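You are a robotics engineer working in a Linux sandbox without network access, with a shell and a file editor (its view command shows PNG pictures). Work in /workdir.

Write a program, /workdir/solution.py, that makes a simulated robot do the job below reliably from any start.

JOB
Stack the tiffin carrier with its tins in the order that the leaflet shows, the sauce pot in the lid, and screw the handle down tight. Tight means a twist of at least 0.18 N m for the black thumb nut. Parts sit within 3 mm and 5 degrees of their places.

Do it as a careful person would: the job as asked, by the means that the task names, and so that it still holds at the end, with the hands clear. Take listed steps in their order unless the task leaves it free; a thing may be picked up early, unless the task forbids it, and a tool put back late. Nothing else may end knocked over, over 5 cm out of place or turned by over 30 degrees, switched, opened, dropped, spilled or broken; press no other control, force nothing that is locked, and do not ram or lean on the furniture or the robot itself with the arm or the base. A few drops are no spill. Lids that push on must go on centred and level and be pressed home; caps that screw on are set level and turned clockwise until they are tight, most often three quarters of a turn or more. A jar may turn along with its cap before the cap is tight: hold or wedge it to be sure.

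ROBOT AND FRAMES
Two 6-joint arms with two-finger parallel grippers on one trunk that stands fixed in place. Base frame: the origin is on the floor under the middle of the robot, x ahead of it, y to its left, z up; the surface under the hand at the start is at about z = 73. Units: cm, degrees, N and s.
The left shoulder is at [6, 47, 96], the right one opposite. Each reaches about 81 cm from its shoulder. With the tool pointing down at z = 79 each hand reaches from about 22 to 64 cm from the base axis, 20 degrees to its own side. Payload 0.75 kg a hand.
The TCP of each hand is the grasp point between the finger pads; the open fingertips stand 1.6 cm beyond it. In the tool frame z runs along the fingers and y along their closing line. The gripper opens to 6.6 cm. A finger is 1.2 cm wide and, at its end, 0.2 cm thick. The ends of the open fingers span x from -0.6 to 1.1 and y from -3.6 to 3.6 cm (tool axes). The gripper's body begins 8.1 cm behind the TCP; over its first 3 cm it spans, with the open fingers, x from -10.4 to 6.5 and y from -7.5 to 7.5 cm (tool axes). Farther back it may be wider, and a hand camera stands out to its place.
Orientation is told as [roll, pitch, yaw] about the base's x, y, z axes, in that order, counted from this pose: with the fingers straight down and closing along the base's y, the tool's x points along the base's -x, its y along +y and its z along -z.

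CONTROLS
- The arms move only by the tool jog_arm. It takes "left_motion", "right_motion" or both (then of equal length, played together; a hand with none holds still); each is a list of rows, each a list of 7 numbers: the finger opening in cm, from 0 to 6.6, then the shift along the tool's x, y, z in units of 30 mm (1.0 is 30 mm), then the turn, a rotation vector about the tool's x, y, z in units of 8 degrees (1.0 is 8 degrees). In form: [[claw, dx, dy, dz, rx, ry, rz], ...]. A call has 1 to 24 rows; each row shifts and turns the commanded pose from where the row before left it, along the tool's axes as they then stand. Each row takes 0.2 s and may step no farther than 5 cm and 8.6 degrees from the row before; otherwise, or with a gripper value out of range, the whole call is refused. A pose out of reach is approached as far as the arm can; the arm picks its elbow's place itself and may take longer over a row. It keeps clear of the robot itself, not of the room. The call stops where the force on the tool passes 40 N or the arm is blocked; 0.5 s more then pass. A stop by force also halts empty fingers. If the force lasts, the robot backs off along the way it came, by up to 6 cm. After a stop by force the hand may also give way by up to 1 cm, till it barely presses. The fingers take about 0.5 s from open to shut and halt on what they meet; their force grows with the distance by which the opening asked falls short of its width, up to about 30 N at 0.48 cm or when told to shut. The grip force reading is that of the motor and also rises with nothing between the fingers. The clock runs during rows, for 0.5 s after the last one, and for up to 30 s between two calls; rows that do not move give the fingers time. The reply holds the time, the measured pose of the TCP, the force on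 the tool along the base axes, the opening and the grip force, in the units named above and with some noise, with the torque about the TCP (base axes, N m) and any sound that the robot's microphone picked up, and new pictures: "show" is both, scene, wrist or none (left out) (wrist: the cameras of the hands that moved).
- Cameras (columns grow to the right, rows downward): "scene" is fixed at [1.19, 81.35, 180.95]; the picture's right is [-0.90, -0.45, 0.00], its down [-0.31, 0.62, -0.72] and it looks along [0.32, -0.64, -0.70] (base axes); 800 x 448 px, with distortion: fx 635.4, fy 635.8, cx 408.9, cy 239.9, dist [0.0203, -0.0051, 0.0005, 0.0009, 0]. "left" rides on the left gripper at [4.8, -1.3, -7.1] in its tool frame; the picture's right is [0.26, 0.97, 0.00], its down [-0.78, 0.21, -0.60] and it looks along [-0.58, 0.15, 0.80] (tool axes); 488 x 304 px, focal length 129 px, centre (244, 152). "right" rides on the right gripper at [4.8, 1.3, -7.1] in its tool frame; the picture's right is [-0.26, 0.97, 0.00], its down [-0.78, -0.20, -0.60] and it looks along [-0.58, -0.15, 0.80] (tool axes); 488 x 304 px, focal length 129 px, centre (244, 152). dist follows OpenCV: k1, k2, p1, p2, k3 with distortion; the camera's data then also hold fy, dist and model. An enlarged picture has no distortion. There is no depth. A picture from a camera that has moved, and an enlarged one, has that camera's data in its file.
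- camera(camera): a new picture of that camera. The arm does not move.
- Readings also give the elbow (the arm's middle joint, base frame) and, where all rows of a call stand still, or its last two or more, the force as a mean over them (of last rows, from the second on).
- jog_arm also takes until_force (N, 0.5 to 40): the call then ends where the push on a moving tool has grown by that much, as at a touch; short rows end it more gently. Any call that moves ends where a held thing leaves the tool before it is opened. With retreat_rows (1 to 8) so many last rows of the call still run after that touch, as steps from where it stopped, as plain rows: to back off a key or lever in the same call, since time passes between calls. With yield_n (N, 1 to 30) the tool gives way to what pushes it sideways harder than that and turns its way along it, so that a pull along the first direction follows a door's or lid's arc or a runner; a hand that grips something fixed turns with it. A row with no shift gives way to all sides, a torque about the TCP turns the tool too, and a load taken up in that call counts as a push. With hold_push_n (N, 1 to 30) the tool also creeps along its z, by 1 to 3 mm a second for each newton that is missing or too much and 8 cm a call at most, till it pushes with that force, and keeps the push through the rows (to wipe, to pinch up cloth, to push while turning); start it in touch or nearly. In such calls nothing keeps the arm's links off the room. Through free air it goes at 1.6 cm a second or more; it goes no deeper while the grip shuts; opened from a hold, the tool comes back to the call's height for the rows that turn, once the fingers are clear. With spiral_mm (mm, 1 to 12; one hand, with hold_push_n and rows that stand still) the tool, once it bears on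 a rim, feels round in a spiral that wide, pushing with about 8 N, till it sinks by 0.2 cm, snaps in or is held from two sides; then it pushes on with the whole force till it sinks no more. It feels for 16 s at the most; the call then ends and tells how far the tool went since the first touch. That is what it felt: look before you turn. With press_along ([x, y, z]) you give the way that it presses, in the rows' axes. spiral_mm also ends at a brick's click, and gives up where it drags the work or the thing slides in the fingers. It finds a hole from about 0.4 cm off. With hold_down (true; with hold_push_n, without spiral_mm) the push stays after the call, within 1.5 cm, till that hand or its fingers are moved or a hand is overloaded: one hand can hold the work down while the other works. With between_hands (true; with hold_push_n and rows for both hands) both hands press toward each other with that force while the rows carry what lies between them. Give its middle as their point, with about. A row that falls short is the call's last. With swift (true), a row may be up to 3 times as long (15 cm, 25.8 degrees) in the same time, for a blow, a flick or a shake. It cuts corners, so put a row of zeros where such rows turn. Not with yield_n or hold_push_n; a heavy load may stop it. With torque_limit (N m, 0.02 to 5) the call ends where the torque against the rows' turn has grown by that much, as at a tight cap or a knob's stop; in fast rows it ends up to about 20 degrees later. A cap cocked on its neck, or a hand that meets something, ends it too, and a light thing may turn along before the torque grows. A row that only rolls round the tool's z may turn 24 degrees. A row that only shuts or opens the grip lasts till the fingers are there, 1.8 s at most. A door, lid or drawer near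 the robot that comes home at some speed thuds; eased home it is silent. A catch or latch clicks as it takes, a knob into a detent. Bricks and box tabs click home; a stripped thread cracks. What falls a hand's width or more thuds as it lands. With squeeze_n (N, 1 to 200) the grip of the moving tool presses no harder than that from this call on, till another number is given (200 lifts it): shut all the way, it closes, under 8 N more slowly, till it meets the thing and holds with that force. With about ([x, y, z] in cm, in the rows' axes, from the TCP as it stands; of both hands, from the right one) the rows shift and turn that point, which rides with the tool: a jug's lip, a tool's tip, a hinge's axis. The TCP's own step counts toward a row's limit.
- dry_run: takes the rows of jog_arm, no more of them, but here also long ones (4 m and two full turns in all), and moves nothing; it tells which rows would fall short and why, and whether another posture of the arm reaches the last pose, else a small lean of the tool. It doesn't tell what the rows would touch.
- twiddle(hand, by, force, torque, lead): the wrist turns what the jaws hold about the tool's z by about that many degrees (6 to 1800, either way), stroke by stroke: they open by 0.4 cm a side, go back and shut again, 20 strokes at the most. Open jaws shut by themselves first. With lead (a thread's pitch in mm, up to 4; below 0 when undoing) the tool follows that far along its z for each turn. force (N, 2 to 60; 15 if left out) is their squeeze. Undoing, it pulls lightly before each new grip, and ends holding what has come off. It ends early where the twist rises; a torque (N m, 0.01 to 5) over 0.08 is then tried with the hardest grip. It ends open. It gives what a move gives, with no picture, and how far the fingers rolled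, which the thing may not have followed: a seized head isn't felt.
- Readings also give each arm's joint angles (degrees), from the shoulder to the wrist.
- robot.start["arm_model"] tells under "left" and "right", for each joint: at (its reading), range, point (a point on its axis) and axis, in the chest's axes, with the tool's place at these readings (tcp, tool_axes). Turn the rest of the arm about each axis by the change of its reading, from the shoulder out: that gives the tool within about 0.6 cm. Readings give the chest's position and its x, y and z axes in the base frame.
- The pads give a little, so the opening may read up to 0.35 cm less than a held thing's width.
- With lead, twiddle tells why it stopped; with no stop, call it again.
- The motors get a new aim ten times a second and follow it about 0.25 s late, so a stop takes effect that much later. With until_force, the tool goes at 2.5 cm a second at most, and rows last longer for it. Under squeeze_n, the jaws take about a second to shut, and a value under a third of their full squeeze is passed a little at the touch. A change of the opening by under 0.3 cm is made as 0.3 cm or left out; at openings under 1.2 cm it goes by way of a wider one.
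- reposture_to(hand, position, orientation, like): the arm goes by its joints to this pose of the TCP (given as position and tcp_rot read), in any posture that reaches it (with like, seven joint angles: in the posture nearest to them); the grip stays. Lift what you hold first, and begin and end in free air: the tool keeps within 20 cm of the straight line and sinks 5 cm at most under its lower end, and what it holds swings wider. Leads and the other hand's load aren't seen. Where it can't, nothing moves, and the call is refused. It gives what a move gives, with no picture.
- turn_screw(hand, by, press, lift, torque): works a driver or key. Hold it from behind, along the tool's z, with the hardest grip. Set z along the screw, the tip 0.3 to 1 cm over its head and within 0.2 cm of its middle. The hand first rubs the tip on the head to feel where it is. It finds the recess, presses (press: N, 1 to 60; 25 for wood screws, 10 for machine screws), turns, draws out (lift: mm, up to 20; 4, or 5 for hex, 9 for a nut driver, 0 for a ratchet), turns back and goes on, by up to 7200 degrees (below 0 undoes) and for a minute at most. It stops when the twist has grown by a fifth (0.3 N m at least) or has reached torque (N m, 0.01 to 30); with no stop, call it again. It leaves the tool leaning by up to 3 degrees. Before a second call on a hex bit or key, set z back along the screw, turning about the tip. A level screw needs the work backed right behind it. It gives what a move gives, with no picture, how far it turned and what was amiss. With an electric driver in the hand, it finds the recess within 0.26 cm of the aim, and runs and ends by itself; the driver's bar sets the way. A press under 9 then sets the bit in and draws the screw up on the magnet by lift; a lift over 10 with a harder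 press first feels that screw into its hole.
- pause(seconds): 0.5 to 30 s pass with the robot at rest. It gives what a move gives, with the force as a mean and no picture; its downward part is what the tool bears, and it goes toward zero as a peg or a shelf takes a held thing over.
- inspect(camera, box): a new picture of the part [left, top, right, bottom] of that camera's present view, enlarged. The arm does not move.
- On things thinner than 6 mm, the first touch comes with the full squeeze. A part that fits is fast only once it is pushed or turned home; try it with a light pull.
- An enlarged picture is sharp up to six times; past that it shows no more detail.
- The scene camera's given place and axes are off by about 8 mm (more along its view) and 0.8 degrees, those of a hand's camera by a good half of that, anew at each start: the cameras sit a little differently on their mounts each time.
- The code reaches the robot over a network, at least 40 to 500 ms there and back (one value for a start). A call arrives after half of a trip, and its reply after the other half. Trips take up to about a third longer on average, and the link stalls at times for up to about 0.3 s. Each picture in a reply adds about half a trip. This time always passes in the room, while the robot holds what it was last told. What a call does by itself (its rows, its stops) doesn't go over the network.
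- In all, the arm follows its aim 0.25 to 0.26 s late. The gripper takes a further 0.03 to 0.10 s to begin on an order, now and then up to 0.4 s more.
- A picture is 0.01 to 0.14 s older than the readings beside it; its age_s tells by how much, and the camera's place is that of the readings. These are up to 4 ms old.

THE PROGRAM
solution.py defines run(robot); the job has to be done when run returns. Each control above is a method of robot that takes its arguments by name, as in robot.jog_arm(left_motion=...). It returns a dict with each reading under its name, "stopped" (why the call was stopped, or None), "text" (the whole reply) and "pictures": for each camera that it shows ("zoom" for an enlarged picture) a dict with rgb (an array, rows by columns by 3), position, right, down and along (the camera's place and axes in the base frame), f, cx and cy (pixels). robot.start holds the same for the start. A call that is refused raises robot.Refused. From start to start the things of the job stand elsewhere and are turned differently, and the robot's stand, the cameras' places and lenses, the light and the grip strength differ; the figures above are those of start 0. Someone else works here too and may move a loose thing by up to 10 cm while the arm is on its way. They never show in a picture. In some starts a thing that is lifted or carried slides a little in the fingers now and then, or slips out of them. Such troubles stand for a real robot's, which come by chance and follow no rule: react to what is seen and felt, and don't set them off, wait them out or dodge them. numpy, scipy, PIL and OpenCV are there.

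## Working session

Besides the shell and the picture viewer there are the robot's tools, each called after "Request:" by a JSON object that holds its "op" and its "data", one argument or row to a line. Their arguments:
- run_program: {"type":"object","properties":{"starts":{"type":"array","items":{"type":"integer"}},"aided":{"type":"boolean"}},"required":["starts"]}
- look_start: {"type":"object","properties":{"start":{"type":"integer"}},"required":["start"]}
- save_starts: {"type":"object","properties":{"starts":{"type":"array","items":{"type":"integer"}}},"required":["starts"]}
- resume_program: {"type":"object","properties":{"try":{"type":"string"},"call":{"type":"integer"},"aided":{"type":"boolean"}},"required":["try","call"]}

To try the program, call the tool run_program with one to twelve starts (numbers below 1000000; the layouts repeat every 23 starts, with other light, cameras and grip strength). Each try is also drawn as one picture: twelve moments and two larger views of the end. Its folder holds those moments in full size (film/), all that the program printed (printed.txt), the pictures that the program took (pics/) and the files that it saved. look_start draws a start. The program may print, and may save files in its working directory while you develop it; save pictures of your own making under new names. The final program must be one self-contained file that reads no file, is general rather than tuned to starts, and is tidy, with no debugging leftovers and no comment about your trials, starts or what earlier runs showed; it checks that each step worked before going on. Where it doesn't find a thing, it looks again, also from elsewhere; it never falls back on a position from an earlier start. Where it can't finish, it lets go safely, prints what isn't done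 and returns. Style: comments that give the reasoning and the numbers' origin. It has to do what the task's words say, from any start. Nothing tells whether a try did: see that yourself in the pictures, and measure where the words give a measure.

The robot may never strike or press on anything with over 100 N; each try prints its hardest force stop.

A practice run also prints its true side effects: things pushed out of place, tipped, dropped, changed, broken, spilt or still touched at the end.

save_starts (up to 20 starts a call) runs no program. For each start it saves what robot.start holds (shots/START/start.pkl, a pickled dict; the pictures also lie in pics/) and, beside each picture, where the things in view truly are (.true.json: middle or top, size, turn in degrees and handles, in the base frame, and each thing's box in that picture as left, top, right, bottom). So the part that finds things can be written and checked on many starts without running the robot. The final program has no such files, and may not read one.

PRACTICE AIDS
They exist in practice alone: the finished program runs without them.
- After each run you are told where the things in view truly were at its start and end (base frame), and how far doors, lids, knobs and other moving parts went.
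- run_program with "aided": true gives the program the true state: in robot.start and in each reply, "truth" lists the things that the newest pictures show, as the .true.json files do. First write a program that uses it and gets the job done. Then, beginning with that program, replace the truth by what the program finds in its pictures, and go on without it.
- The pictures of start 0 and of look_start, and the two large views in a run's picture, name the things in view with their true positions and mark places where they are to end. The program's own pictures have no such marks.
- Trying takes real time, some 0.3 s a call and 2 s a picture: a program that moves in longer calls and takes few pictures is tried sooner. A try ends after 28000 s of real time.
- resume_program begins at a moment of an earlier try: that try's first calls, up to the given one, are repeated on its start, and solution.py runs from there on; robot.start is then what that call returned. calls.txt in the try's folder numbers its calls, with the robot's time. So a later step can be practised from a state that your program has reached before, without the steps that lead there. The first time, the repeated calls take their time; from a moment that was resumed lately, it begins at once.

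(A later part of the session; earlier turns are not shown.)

```bash
cd /workdir; cat src/6_finding.py src/7_arm.py src/8_room.py
```

```text
# ---------------------------------------------------------------------------
# Finding things. The pictures are laid flat onto level planes; a thing is where
# its edges and its colours, each at its own height, agree with them.
# ---------------------------------------------------------------------------

CELL = .25
CORNER = np.array([10., -80.])          # the map spans what the arms can reach
MAP_SIZE = (288, 576)
BOARD_BLUE = np.array([100., 138., 175.])       # the board in neutral light, for the white balance
TIN_COLOURS = ("green", "red", "white", "yellow")


def paints(rgb):
    """How much each pixel of a white-balanced picture looks like each paint, from 0 to 1."""
    r, g, b = np.moveaxis(rgb, -1, 0)
    top = np.maximum(np.maximum(r, g), b) + 10

    def above(value, level, width):
        return np.clip((value - level) / width + .5, 0, 1)

    bright = above(top, 105, 40)
    return {"blue": above((b - r) / top, .2, .1) * above((b - g) / top, .08, .08) * above(top, 60, 20),
            "green": above((g - np.maximum(r, b)) / top, .08, .12),
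            "red": above((r - np.maximum(g, b)) / top, .25, .2) * above((b - g) / top, -.16, .12),
            "yellow": above((g - b) / top, .25, .2) * above((g - r) / top, -.33, .1) * above((r - g) / top, 0, .1),
            "white": (1 - above((top - np.minimum(np.minimum(r, g), b)) / top, .24, .14)) * bright,
            "black": 1 - bright}


def balance(pictures):
    """Gives each picture the colours it would have in neutral light, going by the blue board."""
    for arm in {p.arm for p in pictures}:
        own = np.vstack([p.rgb[p.free] for p in pictures if p.arm is arm]).astype(np.float32)
        blue = own[(own[:, 2] > 1.25 * own[:, 0]) & (own[:, 2] > 50)]
        if len(blue) < 500:
            raise Trouble("the board is not in view")
        arm.gain = (BOARD_BLUE / np.median(blue, axis=0)).astype(np.float32)


class Map:
    """Some pictures, laid flat at any height and merged, the nearer view counting more."""

    def __init__(self, pictures):
        self.pictures, self.layers = pictures, {}

    def layer(self, z):
        if z not in self.layers:
            x, y = np.indices(MAP_SIZE).reshape(2, -1) * CELL + CORNER[:, None]
            total, sums = 1e-6, {}
            for picture in self.pictures:
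                points = carry(inv(picture.camera()), np.c_[x, y, np.full_like(x, z)])
                lookup = picture.pixels(points).reshape(*MAP_SIZE, 2).astype(np.float32)
                weight = (picture.shows(points) * (30 / np.linalg.norm(points, axis=1)) ** 4).reshape(MAP_SIZE)
                flat = cv2.remap(picture.smooth, lookup, None, cv2.INTER_LINEAR)
                # Edges as complex numbers of twice their direction: both signs of a step add up, clutter cancels.
                edge = ((cv2.Sobel(flat, -1, 0, 1) + 1j * cv2.Sobel(flat, -1, 1, 0)) ** 2).sum(2) / 64
                fields = paints(cv2.remap(picture.rgb, lookup, None, cv2.INTER_LINEAR) * picture.arm.gain)
                fields["edge"] = edge / (np.abs(edge) + 5 ** 2)
                total = total + weight
                sums = {key: sums.get(key, 0) + weight * field for key, field in fields.items()}
            self.layers[z] = {key: fft.fft2((value / total).astype(np.complex64)) for key, value in sums.items()}
        return self.layers[z]

    def match(self, marks):
        """For each cell, the weighted sum of the fields under marks (field, point, weight) set off from it."""
        total = 0
        for field, points, weights in marks:
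            heights = np.round(points[:, 2] / .8) * .8 + TABLE_TOP
            for z in np.unique(heights):
                kernel = np.zeros(MAP_SIZE, np.complex64)
                cells = np.round(points[heights == z, :2] / CELL).astype(int)
                np.add.at(kernel, tuple(cells.T), weights[heights == z])
                total = total + self.layer(z)[field] * fft.fft2(kernel).conj()
        return fft.ifft2(total).real


def patch(x, y, z, inside=lambda x, y: True):
    return np.array([[a, b, z] for a in np.arange(*x, CELL) for b in np.arange(*y, CELL) if inside(a, b)])


def ring(inner, outer, z, x=0.):
    return patch((-outer, outer), (-outer, outer), z, lambda a, b: inner <= np.hypot(a, b) <= outer) + [x, 0, 0]


@functools.lru_cache(None)
def looks(kind, colour):
    """The colours by which a part is known from above: (paint, points, weight)."""
    def both_ears(z):
        return np.vstack([ring(.5, .95, z, x) for x in RODS[:, 0]])

    if kind == "tin":
        return [(colour, both_ears(3.3), .7), (colour, ring(5.1, 5.45, 3.6), .3)]
    return {"lid": [("green", ring(0, 5.2, .4), .7), ("green", both_ears(.9), .3)],
            "frame": [("white", ring(0, 5.2, .8), .7), ("white", both_ears(.8), .3), ("white", ring(6.3, 7, .8), -.5)],
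            "pot": [("white", ring(0, 1.9, 2.7), .6)],
            "handle": [("black", patch((-2.75, 2.8), (-.5, .6), 4.6), .7), ("white", both_ears(.4), .3)],
            "nut": [("black", ring(.4, 1., 1.3), 1.), ("black", ring(2., 2.6, 1.3), -1.)]}[kind]


def search(chart, kind, colour=None, rest=np.eye(4)):
    """The best score of a part in each cell of the map, and the heading that gives it."""
    rest = shift(z=BOARD_TOP - TABLE_TOP) @ rest
    points, directions = outline(SHAPES[kind], carry(inv(rest), [0, 0, 1e3]), CELL,
                                 lambda p: p[:, 2] < 6)     # the rods' tips are too small to count
    best, headings = np.full(MAP_SIZE, -9.), np.zeros(MAP_SIZE)
    for angle in [0] if kind in ("pot", "nut") else range(0, 180, 4):
        pose = turn_z(angle) @ rest
        along = directions @ pose[:3, :3].T
        marks = [("edge", carry(pose, points), -(along[:, 0] + 1j * along[:, 1]) ** 2 / len(points))]
        marks += [(paint, carry(pose, where), np.full(len(where), weight / len(where)))
                  for paint, where, weight in looks(kind, colour)]
        score = chart.match(marks)
        headings[score > best] = angle
        best = np.maximum(best, score)
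    return best, headings


def find_board(pictures):
    chart = Map(pictures)
    blue = fft.ifft2(chart.layer(BOARD_TOP)["blue"]).real > .5
    blue = cv2.morphologyEx(blue.astype(np.uint8), cv2.MORPH_OPEN, np.ones((7, 7), np.uint8))
    if blue.sum() * CELL ** 2 < 1000:       # a third of its area
        raise Trouble("the board is not in view")
    centre, (width, length), angle = cv2.minAreaRect(np.argwhere(blue).astype(np.float32))
    return shift(*(CORNER + CELL * np.array(centre)), TABLE_TOP) @ turn_z(angle + 90 * (length > width))


def board_only(picture):
    """The picture with nothing left in it but the board's silhouette, so that no other edge can be taken for it."""
    blue = (paints(picture.rgb * picture.arm.gain)["blue"] > .5) & picture.free
    blue = cv2.morphologyEx(blue.astype(np.uint8), cv2.MORPH_OPEN, np.ones((5, 5), np.uint8))
    plain = copy.copy(picture)
    plain.smooth = np.zeros_like(picture.smooth)
    if blue.any():
        cv2.fillConvexPoly(plain.smooth, cv2.convexHull(cv2.findNonZero(blue)), (99, 99, 99))
    plain.smooth = cv2.GaussianBlur(plain.smooth, (0, 0), 1.5)
    return plain


def on_leaflet(board, across, up):
    """Points on the leaflet, whose foot is about 23 cm behind the board's middle and which leans back by 30 degrees."""
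    return board[:3, 3] + np.stack([23 + up / 2, across, up * np.cos(30 * RAD)], axis=-1)


def read_order(picture, board):
    """The tins' colours from the bottom up in the leaflet's drawing of the finished carrier, or None.

    The drawing is in the bottom row: four bands of colour with the green lid as a fifth. Every
    order is tried at every place there, and is as good as its worst band. White is the lack of paint.
    """
    points = on_leaflet(board, *np.meshgrid(np.arange(-34, 34, .1), np.arange(-4, 16, .1)))
    lookup = picture.pixels(carry(inv(picture.camera()), points.reshape(-1, 3))).astype(np.float32)
    paint = paints(cv2.remap(picture.rgb, lookup.reshape(*points.shape[:2], 2), None, cv2.INTER_LINEAR)
                   * picture.arm.gain)
    paint["white"] = 1 - np.max([paint[colour] for colour in TIN_COLOURS if colour != "white"], axis=0)
    scores = collections.defaultdict(float)
    for pitch in range(10, 14):     # mm; 11.5 on the sheet, which may stand nearer or farther
        band = {colour: cv2.blur(paint[colour], (14, pitch)) for colour in TIN_COLOURS}
        for order in itertools.permutations(TIN_COLOURS):
            bands = [np.roll(band[colour], -i * pitch, 0) for i, colour in enumerate(order + ("green",))]
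            scores[order] = max(scores[order], np.min(bands, axis=0).max())
    best, second = sorted(scores, key=scores.get)[:-3:-1]
    debug("leaflet", best, scores[best], second, scores[second])
    return best if scores[best] > max(.5, scores[second] + .1) else None


# ---------------------------------------------------------------------------
# Moving an arm
# ---------------------------------------------------------------------------

OPEN = 6.6
# Friction holds each joint until its command is this far ahead (degrees, measured on the arms).
PLAY = np.array([.15, .8, .35, .18, .22, .15])


class Stopped(Trouble):
    """The robot ended a move early."""


def between(a, b, step, turn):
    """Poses from a (left out) to b on a straight line, `step` cm and `turn` degrees apart at the most."""
    way = to_vector(inv(a) @ b)
    count = int(max(np.linalg.norm(way[:3]) / step, np.linalg.norm(way[3:]) / turn)) + 1
    return [a @ from_vector(way * i / count) for i in range(1, count + 1)]


class Arm(Linkage):
    """One arm. `read` is its reading, `aim` its command, and `tool` where it really is."""

    def __init__(self, robot, name):
        self.robot, self.name, self.side = robot, name, 1 if name == "right" else -1
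        start = robot.start
        self.read = shift()
        self.note(start)
        self.aim, self.claw, self.gain = self.read, OPEN, np.ones(3, np.float32)
        self.play, self.synced = np.zeros(6), False
        super().__init__(np.add(start["chest position"], start["arm_model"][name]["point"][1]),
                         inv(self.read) @ camera_pose(start["pictures"][name]))
        self.parked = self.forward([30 * self.side, -30, 110, 0, 100, 0])       # high up, near its shoulder

    def note(self, reply):
        before, self.read = self.read, shift(*reply[self.name + "_position"])
        self.read[:3, :3] = Rotation.from_euler("xyz", reply[self.name + "_tcp_rot"], degrees=True).as_matrix()
        self.read = self.read @ DOWN
        self.gap, self.force = reply[self.name + "_finger_gap"], np.array(reply[self.name + "_ft_force"])
        self.reply = reply
        # The tool's local error outlasts small moves.
        if (np.abs(to_vector(inv(before) @ self.read)) > [6, 6, 6, 12, 12, 12]).any():
            self.stance = Place(shift(), STANCE)

    @property
    def tool(self):
        return self.true(self.read) @ self.stance.pose

    def blocks(self, gap=None):
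        return hand_blocks(round(self.gap if gap is None else gap, 1), self.side)

    def send(self, aims, **options):
        """Commands a row for each pose, or more where it would pass a row's limits of 5 cm and 8.6 degrees."""
        aims = [pose for a, b in zip([self.aim] + aims, aims) for pose in between(a, b, 4.8, 8.4)]
        for first in range(0, len(aims), 24):
            path, sag = [self.aim] + aims[first:first + 24], self.sag()
            rows = [[self.claw, *(to_vector(inv(a) @ b) / [3, 3, 3, 8, 8, 8]).tolist()] for a, b in zip(path, path[1:])]
            self.note(self.robot.jog_arm(**{self.name + "_motion": rows}, **options))
            self.aim = path[-1]
            for step in np.diff([self.joints(pose) for pose in path], axis=0):
                self.play = np.clip(self.play + step, -PLAY, PLAY)
            if self.reply["stopped"]:
                self.guess_aim(sag)
                raise Stopped(f"the {self.name} arm stopped: {self.reply['stopped']}")

    def sag(self):
        """How far the joints' commands are ahead of them on account of the weight that they bear."""
        return self.joints(self.aim) - self.play - self.joints(self.read)

    def guess_aim(self, sag):
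        """After a call that chose its own end, the command is known only roughly."""
        self.aim, self.play, self.synced = self.forward(self.joints(self.read) + sag), np.zeros(6), False

    def sync(self):
        """Rows are steps from a command that no reading tells. A move by joints sets it to a known pose."""
        if not self.synced:
            angles = Rotation.from_matrix((self.aim @ DOWN)[:3, :3]).as_euler("xyz", degrees=True)
            self.note(self.robot.reposture_to(hand=self.name, position=self.aim[:3, 3].tolist(),
                                              orientation=angles.tolist()))
            self.synced = True

    def follow(self, angles, **options):
        """Goes through joint readings. The command leads each joint by its sag and, while it turns, its play."""
        way = np.clip(np.diff([self.joints(self.read), *angles], axis=0) / .06, -1, 1)
        self.send([self.forward(q) for q in angles + way * PLAY + self.sag()], **options)

    def move(self, goal, step=1., **options):
        poses = between(self.read, self.as_read(goal @ inv(self.stance.pose)), step, min(4 * step, 6))
        self.follow([self.joints(pose) for pose in poses], **options)

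    def nudge(self, turns):
        """Turns some joints a little, and leaves the others at rest in the middle of their play."""
        self.follow([self.joints(self.read) + turns])

    def miss(self, goal, at=np.eye(4)):
        """How far a frame `at` on the tool is from where `goal` wants it: a shift and a turn, in the base's axes."""
        now, wanted = self.tool @ at, goal @ at
        return np.r_[wanted[:3, 3] - now[:3, 3], to_vector(wanted @ inv(now))[3:]]

    def settle(self, goal, within=.15, tries=5, step=1., **options):
        """Moves, and moves again by what friction and sag have left over."""
        for _ in range(tries):
            self.move(goal, step, **options)
            miss = self.miss(goal)
            if np.linalg.norm(miss[:3]) < within and np.linalg.norm(miss[3:]) < 5 * within:
                break
        return np.linalg.norm(miss[:3])

    def trim(self, goal, points, within, tries=12):
        """Brings points on the tool over their places at `goal`, by the wrist alone; returns the worst miss.

        The joints stick and slip by some tenths of a degree, which is least harm at the wrist.
        Each try lands anew, and a joint that is near enough is left alone.
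        """
        for attempt in range(tries + 1):
            now = carry(self.tool, points)
            miss = (carry(goal, points) - now)[:, :2]
            worst = np.linalg.norm(miss, axis=1).max()
            if worst < within * (1 + attempt / tries) or attempt == tries:
                return worst
            _, pivots, axes = self.chain(self.joints(self.read))
            effect = np.array([np.cross(axes[j], now - pivots[j])[:, :2].ravel() * RAD for j in (3, 4, 5)]).T
            turns = np.linalg.solve(effect.T @ effect + 1e-4 * np.eye(3), effect.T @ miss.ravel())
            size = np.abs(effect * turns).max(0)
            self.nudge(np.r_[0, 0, 0, turns * (size >= min(.6 * within, size.max()))])

    def roll(self, to, step=23., **options):
        """Turns the last joint alone to an angle; a row that only rolls may turn 24 degrees. True if it got there."""
        turn, sag = to - self.joints(self.aim)[5], self.sag()
        count = min(int(abs(turn) / step) + 1, 24)
        rows = [[self.claw, 0, 0, 0, 0, 0, turn / count / 8]] * count
        self.note(self.robot.jog_arm(**{self.name + "_motion": rows}, **options))
        if self.reply["stopped"]:
            self.guess_aim(sag)
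        else:
            self.aim, self.play[5] = self.aim @ turn_z(turn), np.sign(turn) * PLAY[5]
        return not self.reply["stopped"]

    def grip(self, opening, **options):
        self.claw = float(opening)
        self.send([self.aim] * 3, **options)

    def develop(self, data):
        """A picture also tells the newest reading: the arm creeps on for a second after a move."""
        picture = Picture(data, self)
        self.read = picture.read
        return picture

    def picture(self):
        return self.develop(self.robot.camera(camera=self.name)["pictures"][self.name])

    def zoom(self, whole, point, radius):
        """An enlarged picture of what lies within `radius` cm of a point, or None if that is out of view."""
        point = carry(inv(whole.camera()), [point])
        size = np.array(whole.rgb.shape[1::-1])
        middle = whole.pixels(point)[0]
        if point[0, 2] < 1 or (middle < 0).any() or (middle > size).any():
            return None
        # Away from the picture's middle the wide lens stretches things by 1 / cos^2 of the angle.
        pixels = radius * whole.f * np.linalg.norm(point) / point[0, 2] ** 2
        half = size / 2 * np.clip(2 * pixels / size[1], 1 / 6, 1)
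        middle = np.clip(middle, half, size - half)
        reply = self.robot.inspect(camera=self.name, box=np.r_[middle - half, middle + half].tolist())
        return self.develop(reply["pictures"]["zoom"])


# ---------------------------------------------------------------------------
# Keeping clear: the room between a hand, its load and everything else
# ---------------------------------------------------------------------------

def gap_to(solids, pose, cloud):
    """The least distance from a shape at `pose` to a cloud of points; 5 cm stands for any more."""
    local = carry(inv(pose), cloud)
    local = local[bounds(solids).distance(local) < 5]
    if not len(local):
        return 5.
    return min(5., *(solid.distance(local).min() for solid in solids))


class Room:
    """The surroundings, less the things that a move is meant to touch, with shapes (solids, pose) added."""

    def __init__(self, world, *left_out, added=()):
        self.board = world.board.pose[:3, 3]
        shapes = [(t.solids, t.pose) for t in world.things if t not in (world.board, *left_out)]
        self.cloud = np.vstack([carry(pose, skin(solids)) for solids, pose in [*shapes, *added]])

    def furniture(self, points):
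        """The least distance from points to the furniture.

        The leaflet, 27 high and 42 wide, stands 2 cm or more behind the board and leans back by
        30 degrees. A wall rises 13 cm beyond the board's right end and a fridge 20 beyond its left.
        The robot's stand is 83 high and ends at x = 20.
        """
        x, y, z = (points - self.board).T
        leaflet = np.maximum(np.maximum((19 - x) * .87 + z * .5, np.abs(y) - 30), z - 28)
        stand = np.maximum(points[:, 0] - 20, points[:, 2] - 84)
        return min(leaflet.min(), stand.min(), 57 + y.min(), 64 - y.max())

    def around(self, arm, tool, gap=None, load=None):
        """The room round a hand at `tool`, and round its load, which is (solids, pose in the hand)."""
        blocks = arm.blocks(gap)
        points = carry(tool, corners(blocks))
        # The fingertips have to come close to the board; the body behind them doesn't.
        body = points[corners(blocks)[:, 2] < -2, 2].min() - BOARD_TOP
        room = min(gap_to(blocks, tool, self.cloud), self.furniture(points), body)
        _, _, elbow, wrist, _, _ = arm.chain(arm.joints(tool))[1]
        along = np.clip((self.cloud - elbow) @ (wrist - elbow) / FOREARM ** 2, 0, 1)
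        room = min(room, np.linalg.norm(self.cloud - elbow - np.outer(along, wrist - elbow), axis=1).min() - 3.5)
        return min(room, self.round_thing(load[0], tool @ load[1])) if load else room

    def round_thing(self, solids, pose):
        return min(gap_to(solids, pose, self.cloud), self.furniture(carry(pose, skin(solids))))


def sweep(arm, a, b):
    """Poses from a to b. The wrist moves as the first three joints would move it, and the
    tool turns about the vertical, the way round that its last joint allows: a level load stays level."""
    qa, qb = arm.joints(a), arm.joints(b)
    spin = (qb - qa) @ [1, 0, 0, 0, 0, -1]
    rest = np.r_[0, 0, 0, to_vector(inv(a) @ turn_z(-spin) @ b)[3:]]
    for count in itertools.count(int(max(abs(spin) / 7, np.abs(qb - qa)[:3].max() / 4)) + 1, 3):
        poses = [a]
        for t in np.arange(1, count + 1) / count:
            pose = turn_z(t * spin) @ a @ from_vector(t * rest)
            pose[:3, 3] = arm.chain(qa + t * (qb - qa))[1][3]
            poses.append(pose @ shift(z=HAND))
        steps = np.abs([to_vector(inv(p) @ q) for p, q in zip(poses, poses[1:])])
        if np.linalg.norm(steps[:, :3], axis=1).max() < 2.5 and np.linalg.norm(steps[:, 3:], axis=1).max() < 7.5:
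            return poses[1:]


def lifted(arm, tool, z):
    """The pose raised to height z, and drawn toward the shoulder as far as reach asks."""
    pose = shift(z=max(z - tool[2, 3], 0)) @ tool
    wrist = carry(pose, [0, 0, -HAND]) - arm.shoulder
    out = np.hypot(*wrist[:2])
    limit = np.sqrt(max(59.6 ** 2 - wrist[2] ** 2, 0))      # the straight arm spans 60.6
    return shift(*(wrist[:2] / out * min(limit - out, 0))) @ pose


SIDESTEPS = [shift()] + [turn_z(a) @ shift(d) @ turn_z(-a) for d in (4, 9, 15) for a in range(0, 360, 45)]
# 2.5 cm covers the sag and the lag of an arm on the move.
BERTH = 2.5


def route(arm, start, goal, room, load=None):
    """The lowest clear way between two readings, so that what slips falls least far; None if there is none."""
    def space(pose):
        return room.around(arm, arm.true(pose), load=load) if arm.slack(pose) > -4 else -9.

    def clear(poses, needed):
        return all(space(pose) >= needed for pose in poses[len(poses) // 2:] + poses[:len(poses) // 2])

    def exits(end, z):
        """Roomy poses at height z to which the tool can rise from an end, coming no nearer to things than it is."""
        tops = (lifted(arm, step @ end, z) for step in SIDESTEPS)
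        needed = min(space(end) - .4, 1.5)
        return list(itertools.islice((top for top in tops if space(top) >= BERTH
                                      and clear(sweep(arm, end, top), needed)), 3))

    for z in TABLE_TOP + np.array([6, 10, 14, 19, 24, 28, 33]):
        for detour, a, b in itertools.product((0, .25), exits(start, z), exits(goal, z)):
            across = sweep(arm, a, b)
            if detour:
                middle = across[len(across) // 2]
                middle = shift(*(arm.shoulder - middle[:3, 3])[:2] * detour) @ middle
                across = sweep(arm, a, middle) + sweep(arm, middle, b)
            if clear(across, BERTH - .3):
                # Each leg ends with a pause, or the lagging arm would cut the corner.
                return sweep(arm, start, a) + [a] + across + [b] + sweep(arm, b, goal)
    return None
```

```bash
cd /workdir; cat src/9a_scout.py src/9b_plans.py src/9c_worker.py
```

```text
# ---------------------------------------------------------------------------
# Looking round
# ---------------------------------------------------------------------------

# Views of the right arm that cover its half of the table from above the rods, with the wrist
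# turned enough to tell its errors apart: the TCP's place, its heading, and leans ahead and aside.
VIEWS = [((31, -39, 103), 0, 0, 0), ((51, -39, 103), 0, 8, 0), ((44, -30, 102), 100, 0, 12),
         ((50, -17, 103), 15, 15, 0), ((46, -13, 103), 15, 52, 0), ((33, -13, 103), 0, 0, -8),
         ((42, -26, 102), -75, 0, -10)]
PARTS = [(colour + " tin", "tin") for colour in TIN_COLOURS] + [
    ("lid", "lid"), ("frame", "frame"), ("pot", "pot"), ("handle", "handle"), ("nut 1", "nut"), ("nut 2", "nut")]
GRID = np.dstack([*(np.indices(MAP_SIZE) * CELL + CORNER[:, None, None]), np.full(MAP_SIZE, BOARD_TOP)])
PADS = shift(.2, 0, 1.)         # the middle of the fingertips' hold, in the tool's frame
SLIDE = np.array([.55, .13, .7, 5, 11, 11])     # how far a held thing may have slid and swung there


class Lost(Trouble):
    """A thing is not where it was believed to be."""

    def __init__(self, thing):
        super().__init__(f"the {thing.name} is not where it was")
        self.thing = thing


def view_pose(arm, place, yaw, ahead, aside):
    return (shift(*np.multiply(place, [1, arm.side, 1])) @ turn_z(arm.side * yaw) @ turn_y(-ahead)
            @ turn_x(arm.side * aside) @ DOWN)


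def feet(thing, pose):
    """Points that must be on the board for a thing to stand flat on it."""
    return carry(pose, RODS if thing.kind == "handle" else np.zeros((1, 3)))


def moved_by(thing, pose):
    """How far another pose would take a thing, seen from above; round things have no heading."""
    points = RODS * (thing.kind not in ("pot", "nut"))
    return np.linalg.norm((carry(pose, points) - carry(thing.pose, points))[:, :2], axis=1).max()


class Scout:
    """Finds the things and keeps track of them."""

    def __init__(self, robot):
        self.left, self.right = self.arms = [Arm(robot, "left"), Arm(robot, "right")]
        self.world = World(self.arms)
        self.part = {name: Thing(name, kind) for name, kind in PARTS}
        self.frame = self.part["frame"]

    def load(self, arm):
        return next((thing for thing in self.world.things if thing.place.hand is arm), None)

    def other(self, arm):
        return self.left if arm is self.right else self.right

    def travel(self, arm, goal):
        """Takes a hand, with its load, to about a pose, clear of everything."""
        thing, other = self.load(arm), self.other(arm)
        if (np.abs(arm.miss(goal)) < [1.5, 1.5, 1.5, 8, 8, 8]).all():
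            return
        room = Room(self.world, thing, added=[(other.blocks(), other.tool)])
        arm.sync()
        poses = route(arm, arm.read, arm.as_read(goal), room, thing and (thing.solids, thing.place.pose))
        if poses is None:
            raise Trouble(f"the {arm.name} hand finds no clear way")
        arm.follow([arm.joints(pose) for pose in poses])

    def park(self, arm):
        if np.linalg.norm(arm.miss(arm.parked)[:3]) > 5:
            self.travel(arm, arm.true(arm.parked))

    def survey(self):
        for arm in self.arms:
            # Tipping the shoulder back lifts the hand, also from the edge of its reach.
            arm.send(sweep(arm, arm.aim, arm.forward(arm.joints(arm.aim) + [0, -10, 0, 0, 5, 0])))
        pictures = []
        for arm in (self.right, self.left):
            arm.send(sweep(arm, arm.aim, arm.parked))
            arm.sync()
        for arm in self.arms:
            for view in VIEWS:
                arm.send(sweep(arm, arm.aim, view_pose(arm, *view)))
                pictures.append(arm.picture())
            arm.send(sweep(arm, arm.aim, arm.parked))
        self.calibrate(pictures)
        chart = Map(pictures)
        missing = [thing for thing in self.part.values() if not self.find(thing, chart)]
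        self.world.lasting = len(self.world.sightings)
        for thing in missing:
            with contextlib.suppress(Trouble):      # it may show once other things have been taken away
                self.seek(thing)

    def calibrate(self, pictures):
        """The board's straight edges, seen in many postures, give the arms' errors."""
        world = self.world
        balance(pictures)
        world.board = Thing("board", "board", Place(find_board(pictures), [3, 3, .01, .02, .02, 3]))
        world.things, world.sightings, world.lasting = [world.board], [], None
        world.refine([board_only(picture) for picture in pictures], [world.board], (6, 6, 3), .25)
        world.sightings.clear()
        if len(world.refine(pictures, [world.board], (1.5, .7), .25)) < len(pictures) / 2:
            raise Trouble("the board's edges don't match the pictures")

    def read_leaflet(self):
        for arm in (self.right, self.left):
            self.park(self.other(arm))
            self.travel(arm, view_pose(arm, *VIEWS[4]))
            zoom = arm.zoom(arm.picture(), on_leaflet(self.world.board.pose, 10, 5), 15)
            order = zoom and read_order(zoom, self.world.board.pose)
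            if order:
                return order
        raise Trouble("the leaflet can't be read")

    def stand(self, thing, pose):
        """Gives a thing a new place; away from the board's edge it stands flat."""
        if self.world.inside(feet(thing, pose)).min() > .8 and tilt(pose) < 5 and abs(pose[2, 3] - BOARD_TOP) < 1:
            thing.place = Place(on_board(pose), FLAT)
        else:
            thing.place = Place(pose, LOOSE)

    def find(self, thing, chart):
        """Searches a map for a thing, where nothing else is known to be."""
        world, before = self.world, thing.place
        score, headings = search(chart, *thing.top)
        free = world.inside(GRID) > -13
        for other in world.things:
            if other not in (thing, world.board) and not other.place.hand:
                taken = {"nut": 2.2, "pot": 3, "handle": 1.5}.get(other.kind, 5.5)
                free &= np.linalg.norm(GRID[..., :2] - other.pose[:2, 3], axis=2) > taken
        cell = np.unravel_index(np.where(free, score, -9).argmax(), MAP_SIZE)
        if score[cell] < thing.match:
            debug("not found", thing.name, score[cell])
            return False
        # Of the two headings that look alike, keep to the one that the thing had.
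        flipped = bool(thing.place) and np.cos((headings[cell] - heading(thing.pose)) * RAD) < 0
        thing.place = Place(shift(*GRID[cell]) @ turn_z(headings[cell] + 180 * flipped), LOOSE)
        world.refine(chart.pictures, [thing], (1.2, .8), .4)
        rough = thing.place
        self.stand(thing, thing.pose)
        world.sightings = [sighting for sighting in world.sightings if sighting.place is not rough]
        matches = world.refine(chart.pictures, [thing], (.5,), .4)
        debug("found", thing.name, score[cell], pp(thing.pose), np.array(matches))
        if max(matches, default=0) < thing.match:
            world.sightings = [sighting for sighting in world.sightings if sighting.place is not thing.place]
            thing.place = before
            return False
        if thing not in world.things:
            world.things.append(thing)
        return True

    def seek(self, thing):
        """Looks for a thing from one view after another, beginning where it was last seen."""
        last = thing.pose if thing.place else self.world.board.pose
        views = [(arm, view_pose(arm, *view)) for arm in self.arms if not self.load(arm) for view in VIEWS]
        pictures = []
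        for arm, view in sorted(views, key=lambda item: apart(item[1], last)):
            if not self.load(self.other(arm)):
                self.park(self.other(arm))
            self.travel(arm, view)
            pictures.append(arm.picture())
            if self.find(thing, Map(pictures)):
                return
        raise Trouble(f"the {thing.name} is not to be seen")

    def confirm(self, thing, picture):
        """Measures a standing thing anew. False if it was moved; it has then been found again."""
        world = self.world
        fits = [fit for doubt in (.4, 1.2) if (fit := world.fit(picture, thing, doubt))]
        best = max(fits, key=lambda fit: fit.match, default=None)
        if best and best.match > thing.match:
            found = picture.camera() @ best.found
            moved = moved_by(thing, found)
            if moved > .3:
                self.stand(thing, found)
            world.sightings.append(Sighting(best, thing.place))
            world.adjust()
            debug("confirm", thing.name, best.match, "moved", moved, pp(thing.pose))
            return moved < 1.5
        debug("confirm failed", thing.name, best and best.match)
        if not self.find(thing, Map([picture])):
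            raise Lost(thing)
        return False

    def track(self, thing, picture, witnesses=()):
        """Measures how a held thing sits in the fingers, in a picture from that hand.

        From one side, a swung thing can look much like a straight one. So each guess is also
        held against the other camera's pictures, and has to fit the better the larger the slip is.
        """
        world, hand, before, options = self.world, thing.place.hand, thing.place.pose, []
        pivot = inv(before) @ PADS
        pivot[:2, 3] = 0        # on the thing's axis, about which a tin turns as its wall slides along
        for pictures in [[], [picture], [picture, *witnesses]][:2 + bool(witnesses)]:
            fit = world.fit(picture, thing, .25, world.explore(pictures, thing, thing.pose, SLIDE, pivot, 3000))
            if fit:
                pose = hand.lens() @ fit.found
                seen = [other.match for view in witnesses if (other := world.fit(view, thing, .3, hand.tool @ pose))]
                slip = np.abs(to_vector(inv(before @ pivot) @ pose @ pivot) / SLIDE).sum()
                options.append((fit.match + .5 * np.mean(seen or 0) - .04 * slip, fit, pose))
        score, fit, pose = max(options, key=lambda option: option[0], default=(0, None, None))
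        if not fit or fit.match < .6:
            raise Lost(thing)
        thing.place = Place(pose, HELD, hand)
        world.sightings.append(Sighting(fit, thing.place))
        debug("track", thing.name, fit.match, np.array([o[0] for o in options]), to_vector(inv(before @ pivot) @ pose @ pivot))
# ---------------------------------------------------------------------------
# Grasps, and choosing where to take and to put things
# ---------------------------------------------------------------------------

# pose: the tool in the thing's frame. opening: the fingers on the way in. width: what they close on.
# fits: the part can go onto the carrier when held so.
Grasp = collections.namedtuple("Grasp", "pose opening width cost fits")
ABOVE = 5.      # the hand looks from this high over a grasp, and leaves by the same way


def pinch(azimuth, radius, z, spin, lean, depth):
    """A tool whose pads meet a point, with the fingertips `depth` beyond it, leaning about its closing line.

    At a spin of 90 degrees the closing line is radial. The pads' middle is 0.2 cm along the tool's x.
    A leaning finger's corner hangs lower, so it goes in less deep.
    """
    return (turn_z(azimuth) @ shift(radius, 0, z) @ turn_z(spin) @ DOWN @ turn_y(lean)
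            @ shift(-.2 * (radius > 0), 0, depth - 1.6 - .55 * abs(np.sin(lean * RAD))))


@functools.lru_cache(None)
def grasps(kind, side):
    leans, found = (0, 12, -12, 24, -24), []
    for azimuth, lean in itertools.product(range(0, 360, 15), leans):
        cost, from_ear = abs(lean) / 12, min(azimuth % 180, -azimuth % 180)
        if kind == "tin" and from_ear >= 30:
            # By the wall, short of the food. Only half way between the ears does the hand pass
            # between the rods, and only on one side of the fingers does the camera see an ear.
            found += [Grasp(pinch(azimuth, 5.36, 3., spin * side, lean, .85), 2.6, .26, cost + (spin > 0),
                            from_ear == 90 and spin < 0 and not lean) for spin in (-90, 90)]
        elif kind == "lid":
            found.append(Grasp(pinch(azimuth, 0, 1.1, 90, lean, .45), OPEN, 5.2, cost, not from_ear and cost < 2))
        elif kind == "pot":
            found.append(Grasp(pinch(azimuth, 0, 2., 90, lean, .45), 6.2, 4.4, cost, cost < 2))
        elif kind == "nut":
            found.append(Grasp(pinch(azimuth, 0, 1.3, 90, lean, .65), 4., 2.6, cost, not lean))
        elif kind == "handle" and not from_ear:
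            found.append(Grasp(pinch(azimuth, 0, 4.4, 0, lean, .9), 3.6, 1.64, cost, cost < 2))
        elif kind == "frame" and not from_ear:
            # By a rod below its thread, closing along the frame so that it can't swing down.
            found += [Grasp(pinch(azimuth, ROD_X, 16.2, spin, lean, .8), 3., .6, cost, False) for spin in (-90, 90)]
    return found


def merit(arm, pose, grasp, room):
    """How good a grasp of a thing at `pose` is; None where it is out of reach or too close to something."""
    tool = pose @ grasp.pose
    ease = arm.ease(tool)
    ease = min(ease, arm.ease(shift(z=ABOVE) @ tool)) if ease > 2 else ease
    if ease <= 2:
        return None
    clear = min(room.around(arm, shift(z=z) @ tool, grasp.opening) for z in (0, 2.5))
    above = room.around(arm, shift(z=ABOVE) @ tool, OPEN) if clear > .5 else 0
    if above < 1:
        return None
    return min(ease, 20) / 10 + min(clear, above, 2.5) - grasp.cost


def ranked(arm, thing, pose, room, fitting=False):
    """The possible grasps of a thing at `pose` as (merit, grasp), best first."""
    options = [(merit(arm, pose, grasp, room), grasp) for grasp in grasps(thing.kind, arm.side)
               if grasp.fits or not fitting]
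    return sorted((option for option in options if option[0] is not None), key=lambda option: -option[0])


def spots(world, margin, step):
    """Level places on the board, `margin` within its edge."""
    points = carry(world.board.pose, [[u, v, .8] for u in np.arange(margin - 44, 44.1 - margin, step)
                                      for v in np.arange(margin - 17, 17.1 - margin, step)])
    return np.c_[points[:, :2], np.full(len(points), BOARD_TOP)]


def reach(arm, points):
    return np.linalg.norm((points - arm.shoulder)[..., :2], axis=-1)


def plan_move(world, thing, wanted, added=()):
    """An arm, its grasp and a free place to take a thing to; None if there are none.

    `wanted(place, room)` gives a place's merit, or None. Shapes in `added` will come to stand in the room.
    """
    left, right = world.arms
    now, later = Room(world, thing), Room(world, thing, added=added)
    radius = {"nut": 1.3, "pot": 2.2, "handle": 5.}.get(thing.kind, TIN_RADIUS)
    points = spots(world, min(radius + 1.5, 4.), 2.)
    free = np.array([np.linalg.norm(later.cloud[:, :2] - point[:2], axis=1).min() for point in points]) - radius
    for arm in (right, left):
        picks, plans, good = ranked(arm, thing, thing.pose, now), [], 0
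        # Roomy places come first that the right hand reaches with ease; a leaning tool reaches 8 cm farther.
        cost = np.abs(reach(right, points) - 43).clip(9) + reach(arm, points).clip(58) - 2 * free.clip(max=7)
        cost += .1 * np.linalg.norm(points - thing.pose[:3, 3], axis=1)
        possible = (free > 1.2) & (reach(arm, points) < 66 + radius) & bool(picks)
        for point in points[possible][np.argsort(cost[possible])][:80]:
            before, worth = len(plans), None
            for angle in range(0, 360, 15 if radius > 3 else 45):
                place = shift(*point) @ turn_z(angle)
                if world.inside(feet(thing, place)).min() < 2.5 or later.round_thing(thing.solids, place) < 1.2:
                    continue
                worth = wanted(place, later) if radius > 3 or not angle else worth
                both = ((merit(arm, place, grasp, now), first, grasp) for first, grasp in picks)
                option = worth is not None and next((option for option in both if option[0] is not None), None)
                if option:
                    # A long turn of the wrist makes a thing swing in the fingers.
                    turn = abs(arm.joints(place @ option[2].pose)[5] - arm.joints(thing.pose @ option[2].pose)[5])
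                    plans.append((worth + option[0] + option[1] - turn / 180, arm, option[2], place))
            good += len(plans) > before
            if good == 4:
                break
        if plans:
            return max(plans, key=lambda plan: plan[0])[1:]
    return None


def best_merit(arm, thing, place, room, fitting):
    return max((worth for worth, _ in ranked(arm, thing, place, room, fitting)), default=None)


# ---------------------------------------------------------------------------
# Taking things and putting them down
# ---------------------------------------------------------------------------

EMPTY = .12     # shut fingers that read less hold nothing: the thinnest hold is a tin's wall
GENTLE, FIRM = 10, 200      # N: a third of the full squeeze for the pot's thin plastic, and no limit


class Worker(Scout):
    def pick(self, arm, thing, grasp):
        """Takes a thing. False if it turns out to stand elsewhere, so that the grasp must be chosen anew."""
        self.make_way(arm, thing.pose)
        arm.claw = OPEN
        self.travel(arm, shift(z=ABOVE) @ thing.pose @ grasp.pose)
        if not self.confirm(thing, arm.picture()):
            return False
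        arm.claw = grasp.opening
        arm.settle(shift(z=2.5) @ thing.pose @ grasp.pose, .3, 2)
        if not self.confirm(thing, arm.picture()):
            return False
        thing.home = thing.pose
        self.close_on(arm, thing, grasp)
        arm.settle(shift(z=3) @ arm.tool, .5, 2, .5)
        self.track(thing, arm.picture())
        return True

    def close_on(self, arm, thing, grasp):
        goal = thing.pose @ grasp.pose
        arm.settle(shift(z=1) @ goal, .2, 3)
        arm.settle(goal, step=.5)
        debug("at", thing.name, arm.miss(goal), arm.force)
        arm.grip(0, squeeze_n=GENTLE if thing.kind == "pot" else FIRM)
        debug("shut", arm.gap, grasp.width, arm.miss(goal))
        if not grasp.width - .45 < arm.gap < grasp.width + .3 or arm.gap < EMPTY:
            self.withdraw(arm, grasp.opening)
            raise Trouble(f"the fingers missed the {thing.name}")
        thing.grasp = grasp
        thing.place = Place(inv(arm.tool) @ thing.pose, HELD, arm)

    def make_way(self, arm, pose):
        """Parks the other hand if it is near where this one is to work."""
        if apart(self.other(arm).tool, pose) < 30:
            self.park(self.other(arm))

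    def withdraw(self, arm, opening, height=ABOVE):
        arm.grip(opening)
        arm.move(shift(z=height) @ arm.tool)

    def put(self, arm, place):
        thing = self.load(arm)
        self.make_way(arm, place)
        self.travel(arm, shift(z=2.5) @ place @ inv(thing.place.pose))
        with contextlib.suppress(Lost):     # what has swung far swings back as it touches down
            self.track(thing, arm.picture())
        goal = place @ inv(thing.place.pose)
        arm.settle(shift(z=.8) @ goal, .3, 3)
        arm.settle(goal, .2, 2, .3)
        debug("put", thing.name, arm.miss(goal), arm.force)
        self.stand(thing, thing.pose)
        self.withdraw(arm, thing.grasp.opening)
        arm.grip(OPEN)
        self.confirm(thing, arm.picture())

    def relocate(self, thing, wanted, added=()):
        """Moves a thing to a place that is `wanted`. False if there is no way to."""
        plan = plan_move(self.world, thing, wanted, added)
        if plan:
            arm, grasp, place = plan
            debug("relocate", thing.name, arm.name, pp(place), grasp.cost)
            if self.pick(arm, thing, grasp):
                self.put(arm, place)
        return bool(plan)

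    def fetch(self, thing):
        """Gets a thing into the right hand, held so that it can go onto the carrier."""
        arm = self.right
        if thing not in self.world.things:
            self.seek(thing)
        for _ in range(7):
            if self.load(arm) is thing:
                return
            room = Room(self.world, thing)
            options = ranked(arm, thing, thing.pose, room, fitting=True)
            if options:
                self.pick(arm, thing, options[0][1])
            elif not self.relocate(thing, lambda place, room: best_merit(arm, thing, place, room, True)):
                # Second best is a place from which the right hand can move it on.
                if ranked(arm, thing, thing.pose, room) or not self.relocate(
                        thing, lambda place, room: best_merit(arm, thing, place, room, False)):
                    break
        raise Trouble(f"the {thing.name} could not be taken")
```

```bash
cd /workdir; cat src/9d_fitter.py
```

```text
# ---------------------------------------------------------------------------
# Fitting the parts. The right hand does it; the left one's camera watches from the side.
# ---------------------------------------------------------------------------

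# pose: where a part ends, in the frame's axes. leads: its points that have to find their way in,
# which are its holes' lower ends or the middle of its underside. entry: how far above its end they do.
Seat = collections.namedtuple("Seat", "pose leads entry")
BASE_HEIGHT = .8


def seats(order):
    """The parts' names and seats, in the order in which they go on."""
    def on_rods(z, hole):
        return Seat(shift(z=z), RODS + hole * UP, ROD_TOP - z - hole)

    lid, middle = BASE_HEIGHT + 4 * TIN_HEIGHT, np.zeros((1, 3))
    handle, nuts = lid + .8, lid + 1.2      # on the lid's ears, and on the handle's
    plan = {f"{colour} tin": on_rods(BASE_HEIGHT + i * TIN_HEIGHT, 2.28) for i, colour in enumerate(order)}
    plan |= {"lid": on_rods(lid, .13), "pot": Seat(shift(z=lid + .5), middle, 1.1), "handle": on_rods(handle, 0)}
    return plan | {f"nut {i + 1}": Seat(shift(x, 0, nuts), middle, ROD_TOP - nuts) for i, x in enumerate(RODS[:, 0])}


SHOVED = np.array([.5, .5, .1, 2, 2, 3])        # the carrier's doubts while a part bears on its rods
LET_GO = np.array([.3, .3, .3, 3, 3, 10])       # how far a part may settle as the fingers open
BINDING = 14    # N: the joints' friction changes a force reading by up to 10
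WATCH = 37      # degrees between the line of the rods and the left camera's view, away from the right arm
FULL_CARRIER = (Cylinder(5.6, 0, 15), Block((-8.5, 8.5), (-1.1, 1.1), (0, ROD_TOP)))


def camera_at(arm, eye, target):
    """The tool's pose that puts its camera at `eye`, with `target` 22 degrees off its axis, away from the fingers."""
    along = (target - eye) / np.linalg.norm(target - eye)
    down = UP - along * along[2]        # the camera hangs below the hand, so its picture is upside down
    down /= np.linalg.norm(down)
    pose = shift(*eye)
    pose[:3, :3] = np.c_[np.cross(down, along), down, along]
    return pose @ turn_x(-22) @ inv(arm.mount)


def crowds(thing, pose, carrier):
    """Whether a thing at `pose` is too near the carrier for a hand to get at it.

    The hand's body is 6.5 cm deep on its slimmest side; a tin can be taken by its far wall.
    """
    x, y, _ = carry(inv(carrier) @ pose, skin(thing.solids)).T
    gap = min(np.hypot(x, y).min() - 5.6, np.hypot((np.abs(x) - ROD_X).clip(0), y).min() - 1.1)
    return gap < (1.8 if thing.kind == "tin" else 6.5)


class Fitter(Worker):
    def __init__(self, robot):
        super().__init__(robot)
        self.seat, self.fitted = {}, []

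    def loose(self):
        return [thing for thing in self.world.things if thing not in (self.frame, self.world.board)]

    def in_reach(self, pose):
        """With the tool upright over a rod, the right arm is all but straight at 55 cm."""
        spans = reach(self.right, carry(pose, RODS))
        return spans.max() < 55 and spans.min() > 36 and np.ptp(spans) < 7 and tilt(pose) < 2

    def work_places(self):
        """Places for the frame where the right hand gets at both rods, the least crowded first."""
        arm = self.right
        points = spots(self.world, 6.5, 1.)
        points = points[np.abs(reach(arm, points) - 46) < 5.5]
        places = [shift(*point) @ turn_z(np.arctan2(*(point - arm.shoulder)[1::-1]) / RAD + 80) for point in points]

        def cost(place):
            # At y = -16 the left camera gets near enough, and the strip that both hands reach stays free.
            return (10 * sum(crowds(thing, thing.pose, place) for thing in self.loose())
                    + .2 * apart(place, self.frame.pose) + max(abs(place[1, 3] + 16), 2) ** 2 / 4)

        return [place @ turn_z(angle) for place in sorted(places, key=cost)[:40] for angle in (0, 180)]

    def set_up(self):
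        """Brings the frame within reach, after clearing a place for it."""
        arm, frame = self.right, self.frame
        for _ in range(8):
            if self.in_reach(frame.pose):
                return
            room = Room(self.world, frame)
            picks = ranked(arm, frame, frame.pose, room)
            plan = next(((grasp, place) for place in self.work_places() for _, grasp in picks
                         if min(arm.ease(shift(z=z) @ place @ grasp.pose) for z in (0, ABOVE)) > 5
                         and abs(arm.joints(place @ grasp.pose)[5] - arm.joints(frame.pose @ grasp.pose)[5]) < 90), None)
            if not plan:
                raise Trouble("the frame is out of reach")
            grasp, place = plan
            debug("work place", pp(place), grasp.cost)
            then = Room(self.world, *self.world.things, added=[(FULL_CARRIER, place)])
            blockers = [thing for thing in self.loose() if crowds(thing, thing.pose, place) or (
                apart(thing.pose, place) < 20 and not any(ranked(a, thing, thing.pose, then) for a in self.arms))]
            if blockers:
                self.clear(blockers[0], place)
            elif self.pick(arm, frame, grasp):
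                self.put(arm, place)
        raise Trouble("the frame could not be brought within reach")

    def clear(self, thing, carrier):
        """Moves a thing away from the carrier's place, if possible to where it can be taken for fitting."""
        def wanted(place, room):
            if not crowds(thing, place, carrier):
                return best_merit(self.right, thing, place, room, True) or -3

        if not self.relocate(thing, wanted, [(FULL_CARRIER, carrier)]):
            raise Trouble(f"the {thing.name} can't be moved out of the way")

    def watch(self):
        """Brings the left camera to where it sees the rod that the right hand hides from its own."""
        arm, top = self.left, carry(self.frame.pose, [0, 0, ROD_TOP])
        line = heading(self.frame.pose) % 180
        views = (camera_at(arm, top + carry(turn_z(line - WATCH - aside) @ turn_y(-above), [far, 0, 0]), top - 5 * UP)
                 for far in (27, 31, 35) for aside in (0, 10, -10, 20, -20) for above in (15, 25))
        view = next((view for view in views if arm.ease(view) > 5), None)
        if view is None:
            raise Trouble("the left camera can't be brought to the carrier")
        if np.linalg.norm(arm.miss(view)[:3]) > 4:
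            arm.claw = OPEN
            self.travel(arm, view)

    def facing(self, thing):
        """A held part's seat, turned the way that suits the right hand and the left camera."""
        seat = self.seat[thing.name]

        def worth(angle):
            tool = self.frame.pose @ seat.pose @ turn_z(angle) @ shift(z=seat.entry) @ inv(thing.place.pose)
            # The fingers should be beside a round part as the left camera sees it, not before it.
            hiding = abs(tool[:3, 1] @ carry(turn_z(heading(self.frame.pose) - WATCH), [1, 0, 0]))
            roll = self.right.joints(tool)[5]
            return min(self.right.ease(tool), 30) - 10 * hiding - abs(roll + 30) / 30

        angle = max(range(0, 360, 180 if len(seat.leads) == 2 else 10), key=worth)
        return seat._replace(pose=seat.pose @ turn_z(angle))

    def offsets(self, thing, seat):
        """Where a part's leads are, counted from where they end."""
        return carry(inv(self.frame.pose @ seat.pose) @ thing.pose, seat.leads) - seat.leads

    def over(self, thing, seat, height):
        """The tool's pose that holds a part level at some height over its seat."""
        return upright(self.frame.pose @ seat.pose @ shift(z=height)) @ inv(thing.place.pose)

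    def look(self, touched):
        """Measures the carrier with both cameras, and returns the left and the right picture.

        The cameras and the carrier get new places: it is the one thing against the other that counts here.
        """
        if apart(self.left.tool, self.frame.pose) > 30:
            self.watch()
        for arm in self.arms:
            arm.stance = Place(arm.stance.pose, BENT, guess=shift())
        self.frame.place = Place(self.frame.pose, SHOVED if touched else FLAT, guess=on_board(self.frame.pose))
        pictures = [arm.picture() for arm in self.arms]
        for doubts, least in (((.6, .3), .5), ((1.2, .4), .35)):
            matches = self.world.refine(pictures, [self.frame], doubts, least)
            debug("look", np.array(matches))
            if len(matches) == 2:
                return pictures
        raise Lost(self.frame)

    def observe(self, thing, seat, touched, zoomed):
        """Measures a part against the carrier, and returns its offsets."""
        world, frame = self.world, self.frame
        side, own = pictures = self.look(touched)
        zooms = self.close_ups(side, thing.pose, seat)
        if thing.place.hand:
            self.track(thing, own, zooms)
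        else:
            thing.place = Place(world.explore(pictures + zooms, thing, thing.pose, LET_GO, None, 3000), HELD)
        matches = world.refine(pictures, [thing], (.6, .3), .4)
        debug("whole", np.array(matches), pp(frame.pose), (self.offsets(thing, seat) - seat.entry * UP).ravel() * 10)
        if zoomed:
            matches = world.refine(zooms + self.close_ups(own, thing.pose, seat), [thing, frame], (.2, .1), .3)
            debug("zooms", np.array(matches), pp(frame.pose), (self.offsets(thing, seat) - seat.entry * UP).ravel() * 10, tilt(thing.pose))
        if np.mean(matches or 0) < .45:
            raise Lost(thing)
        return self.offsets(thing, seat)

    def close_ups(self, whole, pose, seat):
        """Enlarged pictures of a part's ears, as far as the fingers don't hide them, or of all of a small part."""
        if len(seat.leads) == 1:
            targets = [(carry(pose, [0, 0, 1.2]), 3.4)]
        else:
            targets = [(ear, 2.5) for ear in carry(pose, seat.leads)
                       if whole.shows(carry(inv(whole.camera()), [ear]))[0]]
        return [zoom for target in targets if (zoom := whole.arm.zoom(whole, *target))]

    def check_hold(self, thing, seat):
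        """The hand makes up for a slide in its fingers, as long as that doesn't bring it against the rods."""
        arm, tool = self.right, self.over(thing, seat, 0)
        room = gap_to(arm.blocks(), tool, carry(self.frame.pose, skin(self.frame.solids[:2])))
        swing = tilt(thing.grasp.pose @ thing.place.pose)
        debug("hold", room, swing, arm.ease(tool))
        if room < .8 or swing > (8 if thing.kind == "nut" else 15) or arm.ease(tool) < -3:
            raise Trouble(f"the {thing.name} has slid too far in the fingers")

    def line_up(self, thing, seat):
        """Brings a held part's leads to 7 mm over their entries. A hole is 0.7 mm wider all round than a rod."""
        arm = self.right
        arm.settle(self.over(thing, seat, seat.entry + 1.5), .3, 3)
        self.observe(thing, seat, touched=False, zoomed=False)
        self.check_hold(thing, seat)
        arm.settle(self.over(thing, seat, seat.entry + .7), .2)
        self.observe(thing, seat, touched=False, zoomed=True)
        worst = arm.trim(self.over(thing, seat, seat.entry + .7), carry(thing.place.pose, seat.leads), .035)
        debug("trimmed", worst, (self.offsets(thing, seat) - seat.entry * UP).ravel() * 10)

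    def approach(self, thing):
        seat = self.seat[thing.name] = self.facing(thing)
        self.travel(self.right, self.over(thing, seat, seat.entry + 3.5))
        self.watch()
        self.confirm(self.frame, self.left.picture())
        return seat

    def thread(self, thing, seat):
        """Gets a part's holes onto both rods, or the pot into its ring."""
        arm = self.right
        for _ in range(5):
            self.line_up(thing, seat)
            # The shoulder alone lowers the hand by a centimetre; the other joints stick where they are.
            arm.nudge([0, 1.3, 0, 0, 0, 0])
            height = self.offsets(thing, seat)[:, 2].min()
            debug("plunged", (self.offsets(thing, seat) - seat.entry * UP).ravel() * 10)
            if thing.kind == "nut":     # a turn there and back helps it off the tip's shoulder
                roll = arm.joints(arm.aim)[5]
                arm.roll(min(roll + 70, STROKE), 13)
                arm.roll(roll, 13)
                height = self.offsets(thing, seat)[:, 2].min()
            arm.move(shift(z=max(seat.entry - 1.2, .3) - height) @ arm.tool, .3)
            offsets = self.observe(thing, seat, touched=True, zoomed=True)
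            if offsets[:, 2].max() < seat.entry - .45 and np.abs(offsets[:, :2]).max() < .5:
                return
            arm.move(shift(z=seat.entry + 1 - offsets[:, 2].min()) @ arm.tool, .5)
        raise Trouble(f"the {thing.name} would not go on")

    def slide_down(self, thing, seat, bottom):
        """Slides a threaded part down to a height over its seat. Where it binds, it is eased back and measured anew."""
        arm = self.right
        for _ in range(4):
            self.frame.place = Place(on_board(self.frame.pose), FLAT)
            with contextlib.suppress(Stopped):
                for height in np.arange(bottom, self.offsets(thing, seat)[:, 2].min() - .5, 2.)[::-1]:
                    arm.move(self.over(thing, seat, height), .4, until_force=BINDING)
                return
            debug("binds", arm.reply["stopped"], arm.force, self.offsets(thing, seat).ravel() * 10)
            arm.move(shift(z=.6) @ arm.tool, .3)
            self.observe(thing, seat, touched=True, zoomed=True)
        raise Trouble(f"the {thing.name} binds on the rods")

    def lower(self, thing, seat):
        """Takes a threaded part to its seat and lets go."""
        arm = self.right
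        self.slide_down(thing, seat, .7)
        if seat.entry > 4:      # after a long way down, what is known of the hand's place is stale
            self.observe(thing, seat, touched=True, zoomed=False)
        with contextlib.suppress(Stopped):
            arm.settle(self.over(thing, seat, -.05), .15, 2, .3, until_force=BINDING)
        debug("seated", arm.reply["stopped"], self.offsets(thing, seat).ravel() * 10, arm.force)
        thing.place = Place(thing.pose, HELD)
        arm.grip(thing.grasp.opening)
        arm.move(shift(z=3) @ arm.tool, .5)

    def sits(self, thing, seat):
        """Whether a part is well within the job's 3 mm and 5 degrees. It can't sink below its seat."""
        offsets = self.offsets(thing, seat)
        x, y, z = offsets.mean(0)
        debug("sits", thing.name, offsets.ravel() * 10, tilt(thing.pose))
        return z < .2 and np.hypot(x, y) < .25 and tilt(thing.pose) < 4 and np.abs(offsets).max() < .7

    def join(self, thing):
        """Makes a part that sits in its place one with the carrier."""
        self.world.things.remove(thing)
        self.fitted.append(thing)
        self.reshape()
        self.frame.match = .55      # the parts have play on the rods, which the carrier's one shape leaves out
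        if thing.kind in ("tin", "lid"):
            self.frame.top = *thing.top[:2], self.seat[thing.name].pose

    def detach(self, thing):
        """Makes a part of the carrier a thing of its own again."""
        thing.place = Place(self.frame.pose @ self.seat[thing.name].pose, HELD)
        self.world.things.append(thing)
        self.fitted.remove(thing)
        self.reshape()

    def reshape(self):
        self.frame.solids = tuple(SHAPES["frame"] + [solid.moved(*self.seat[part.name].pose[[0, 2], 3])
                                                     for part in self.fitted for solid in part.solids])

    def on_carrier(self, thing):
        return (thing in self.world.things and apart(thing.pose, self.frame.pose) < ROD_X + 1
                and BOARD_TOP + .5 < thing.pose[2, 3] < BOARD_TOP + ROD_TOP + 2)
```

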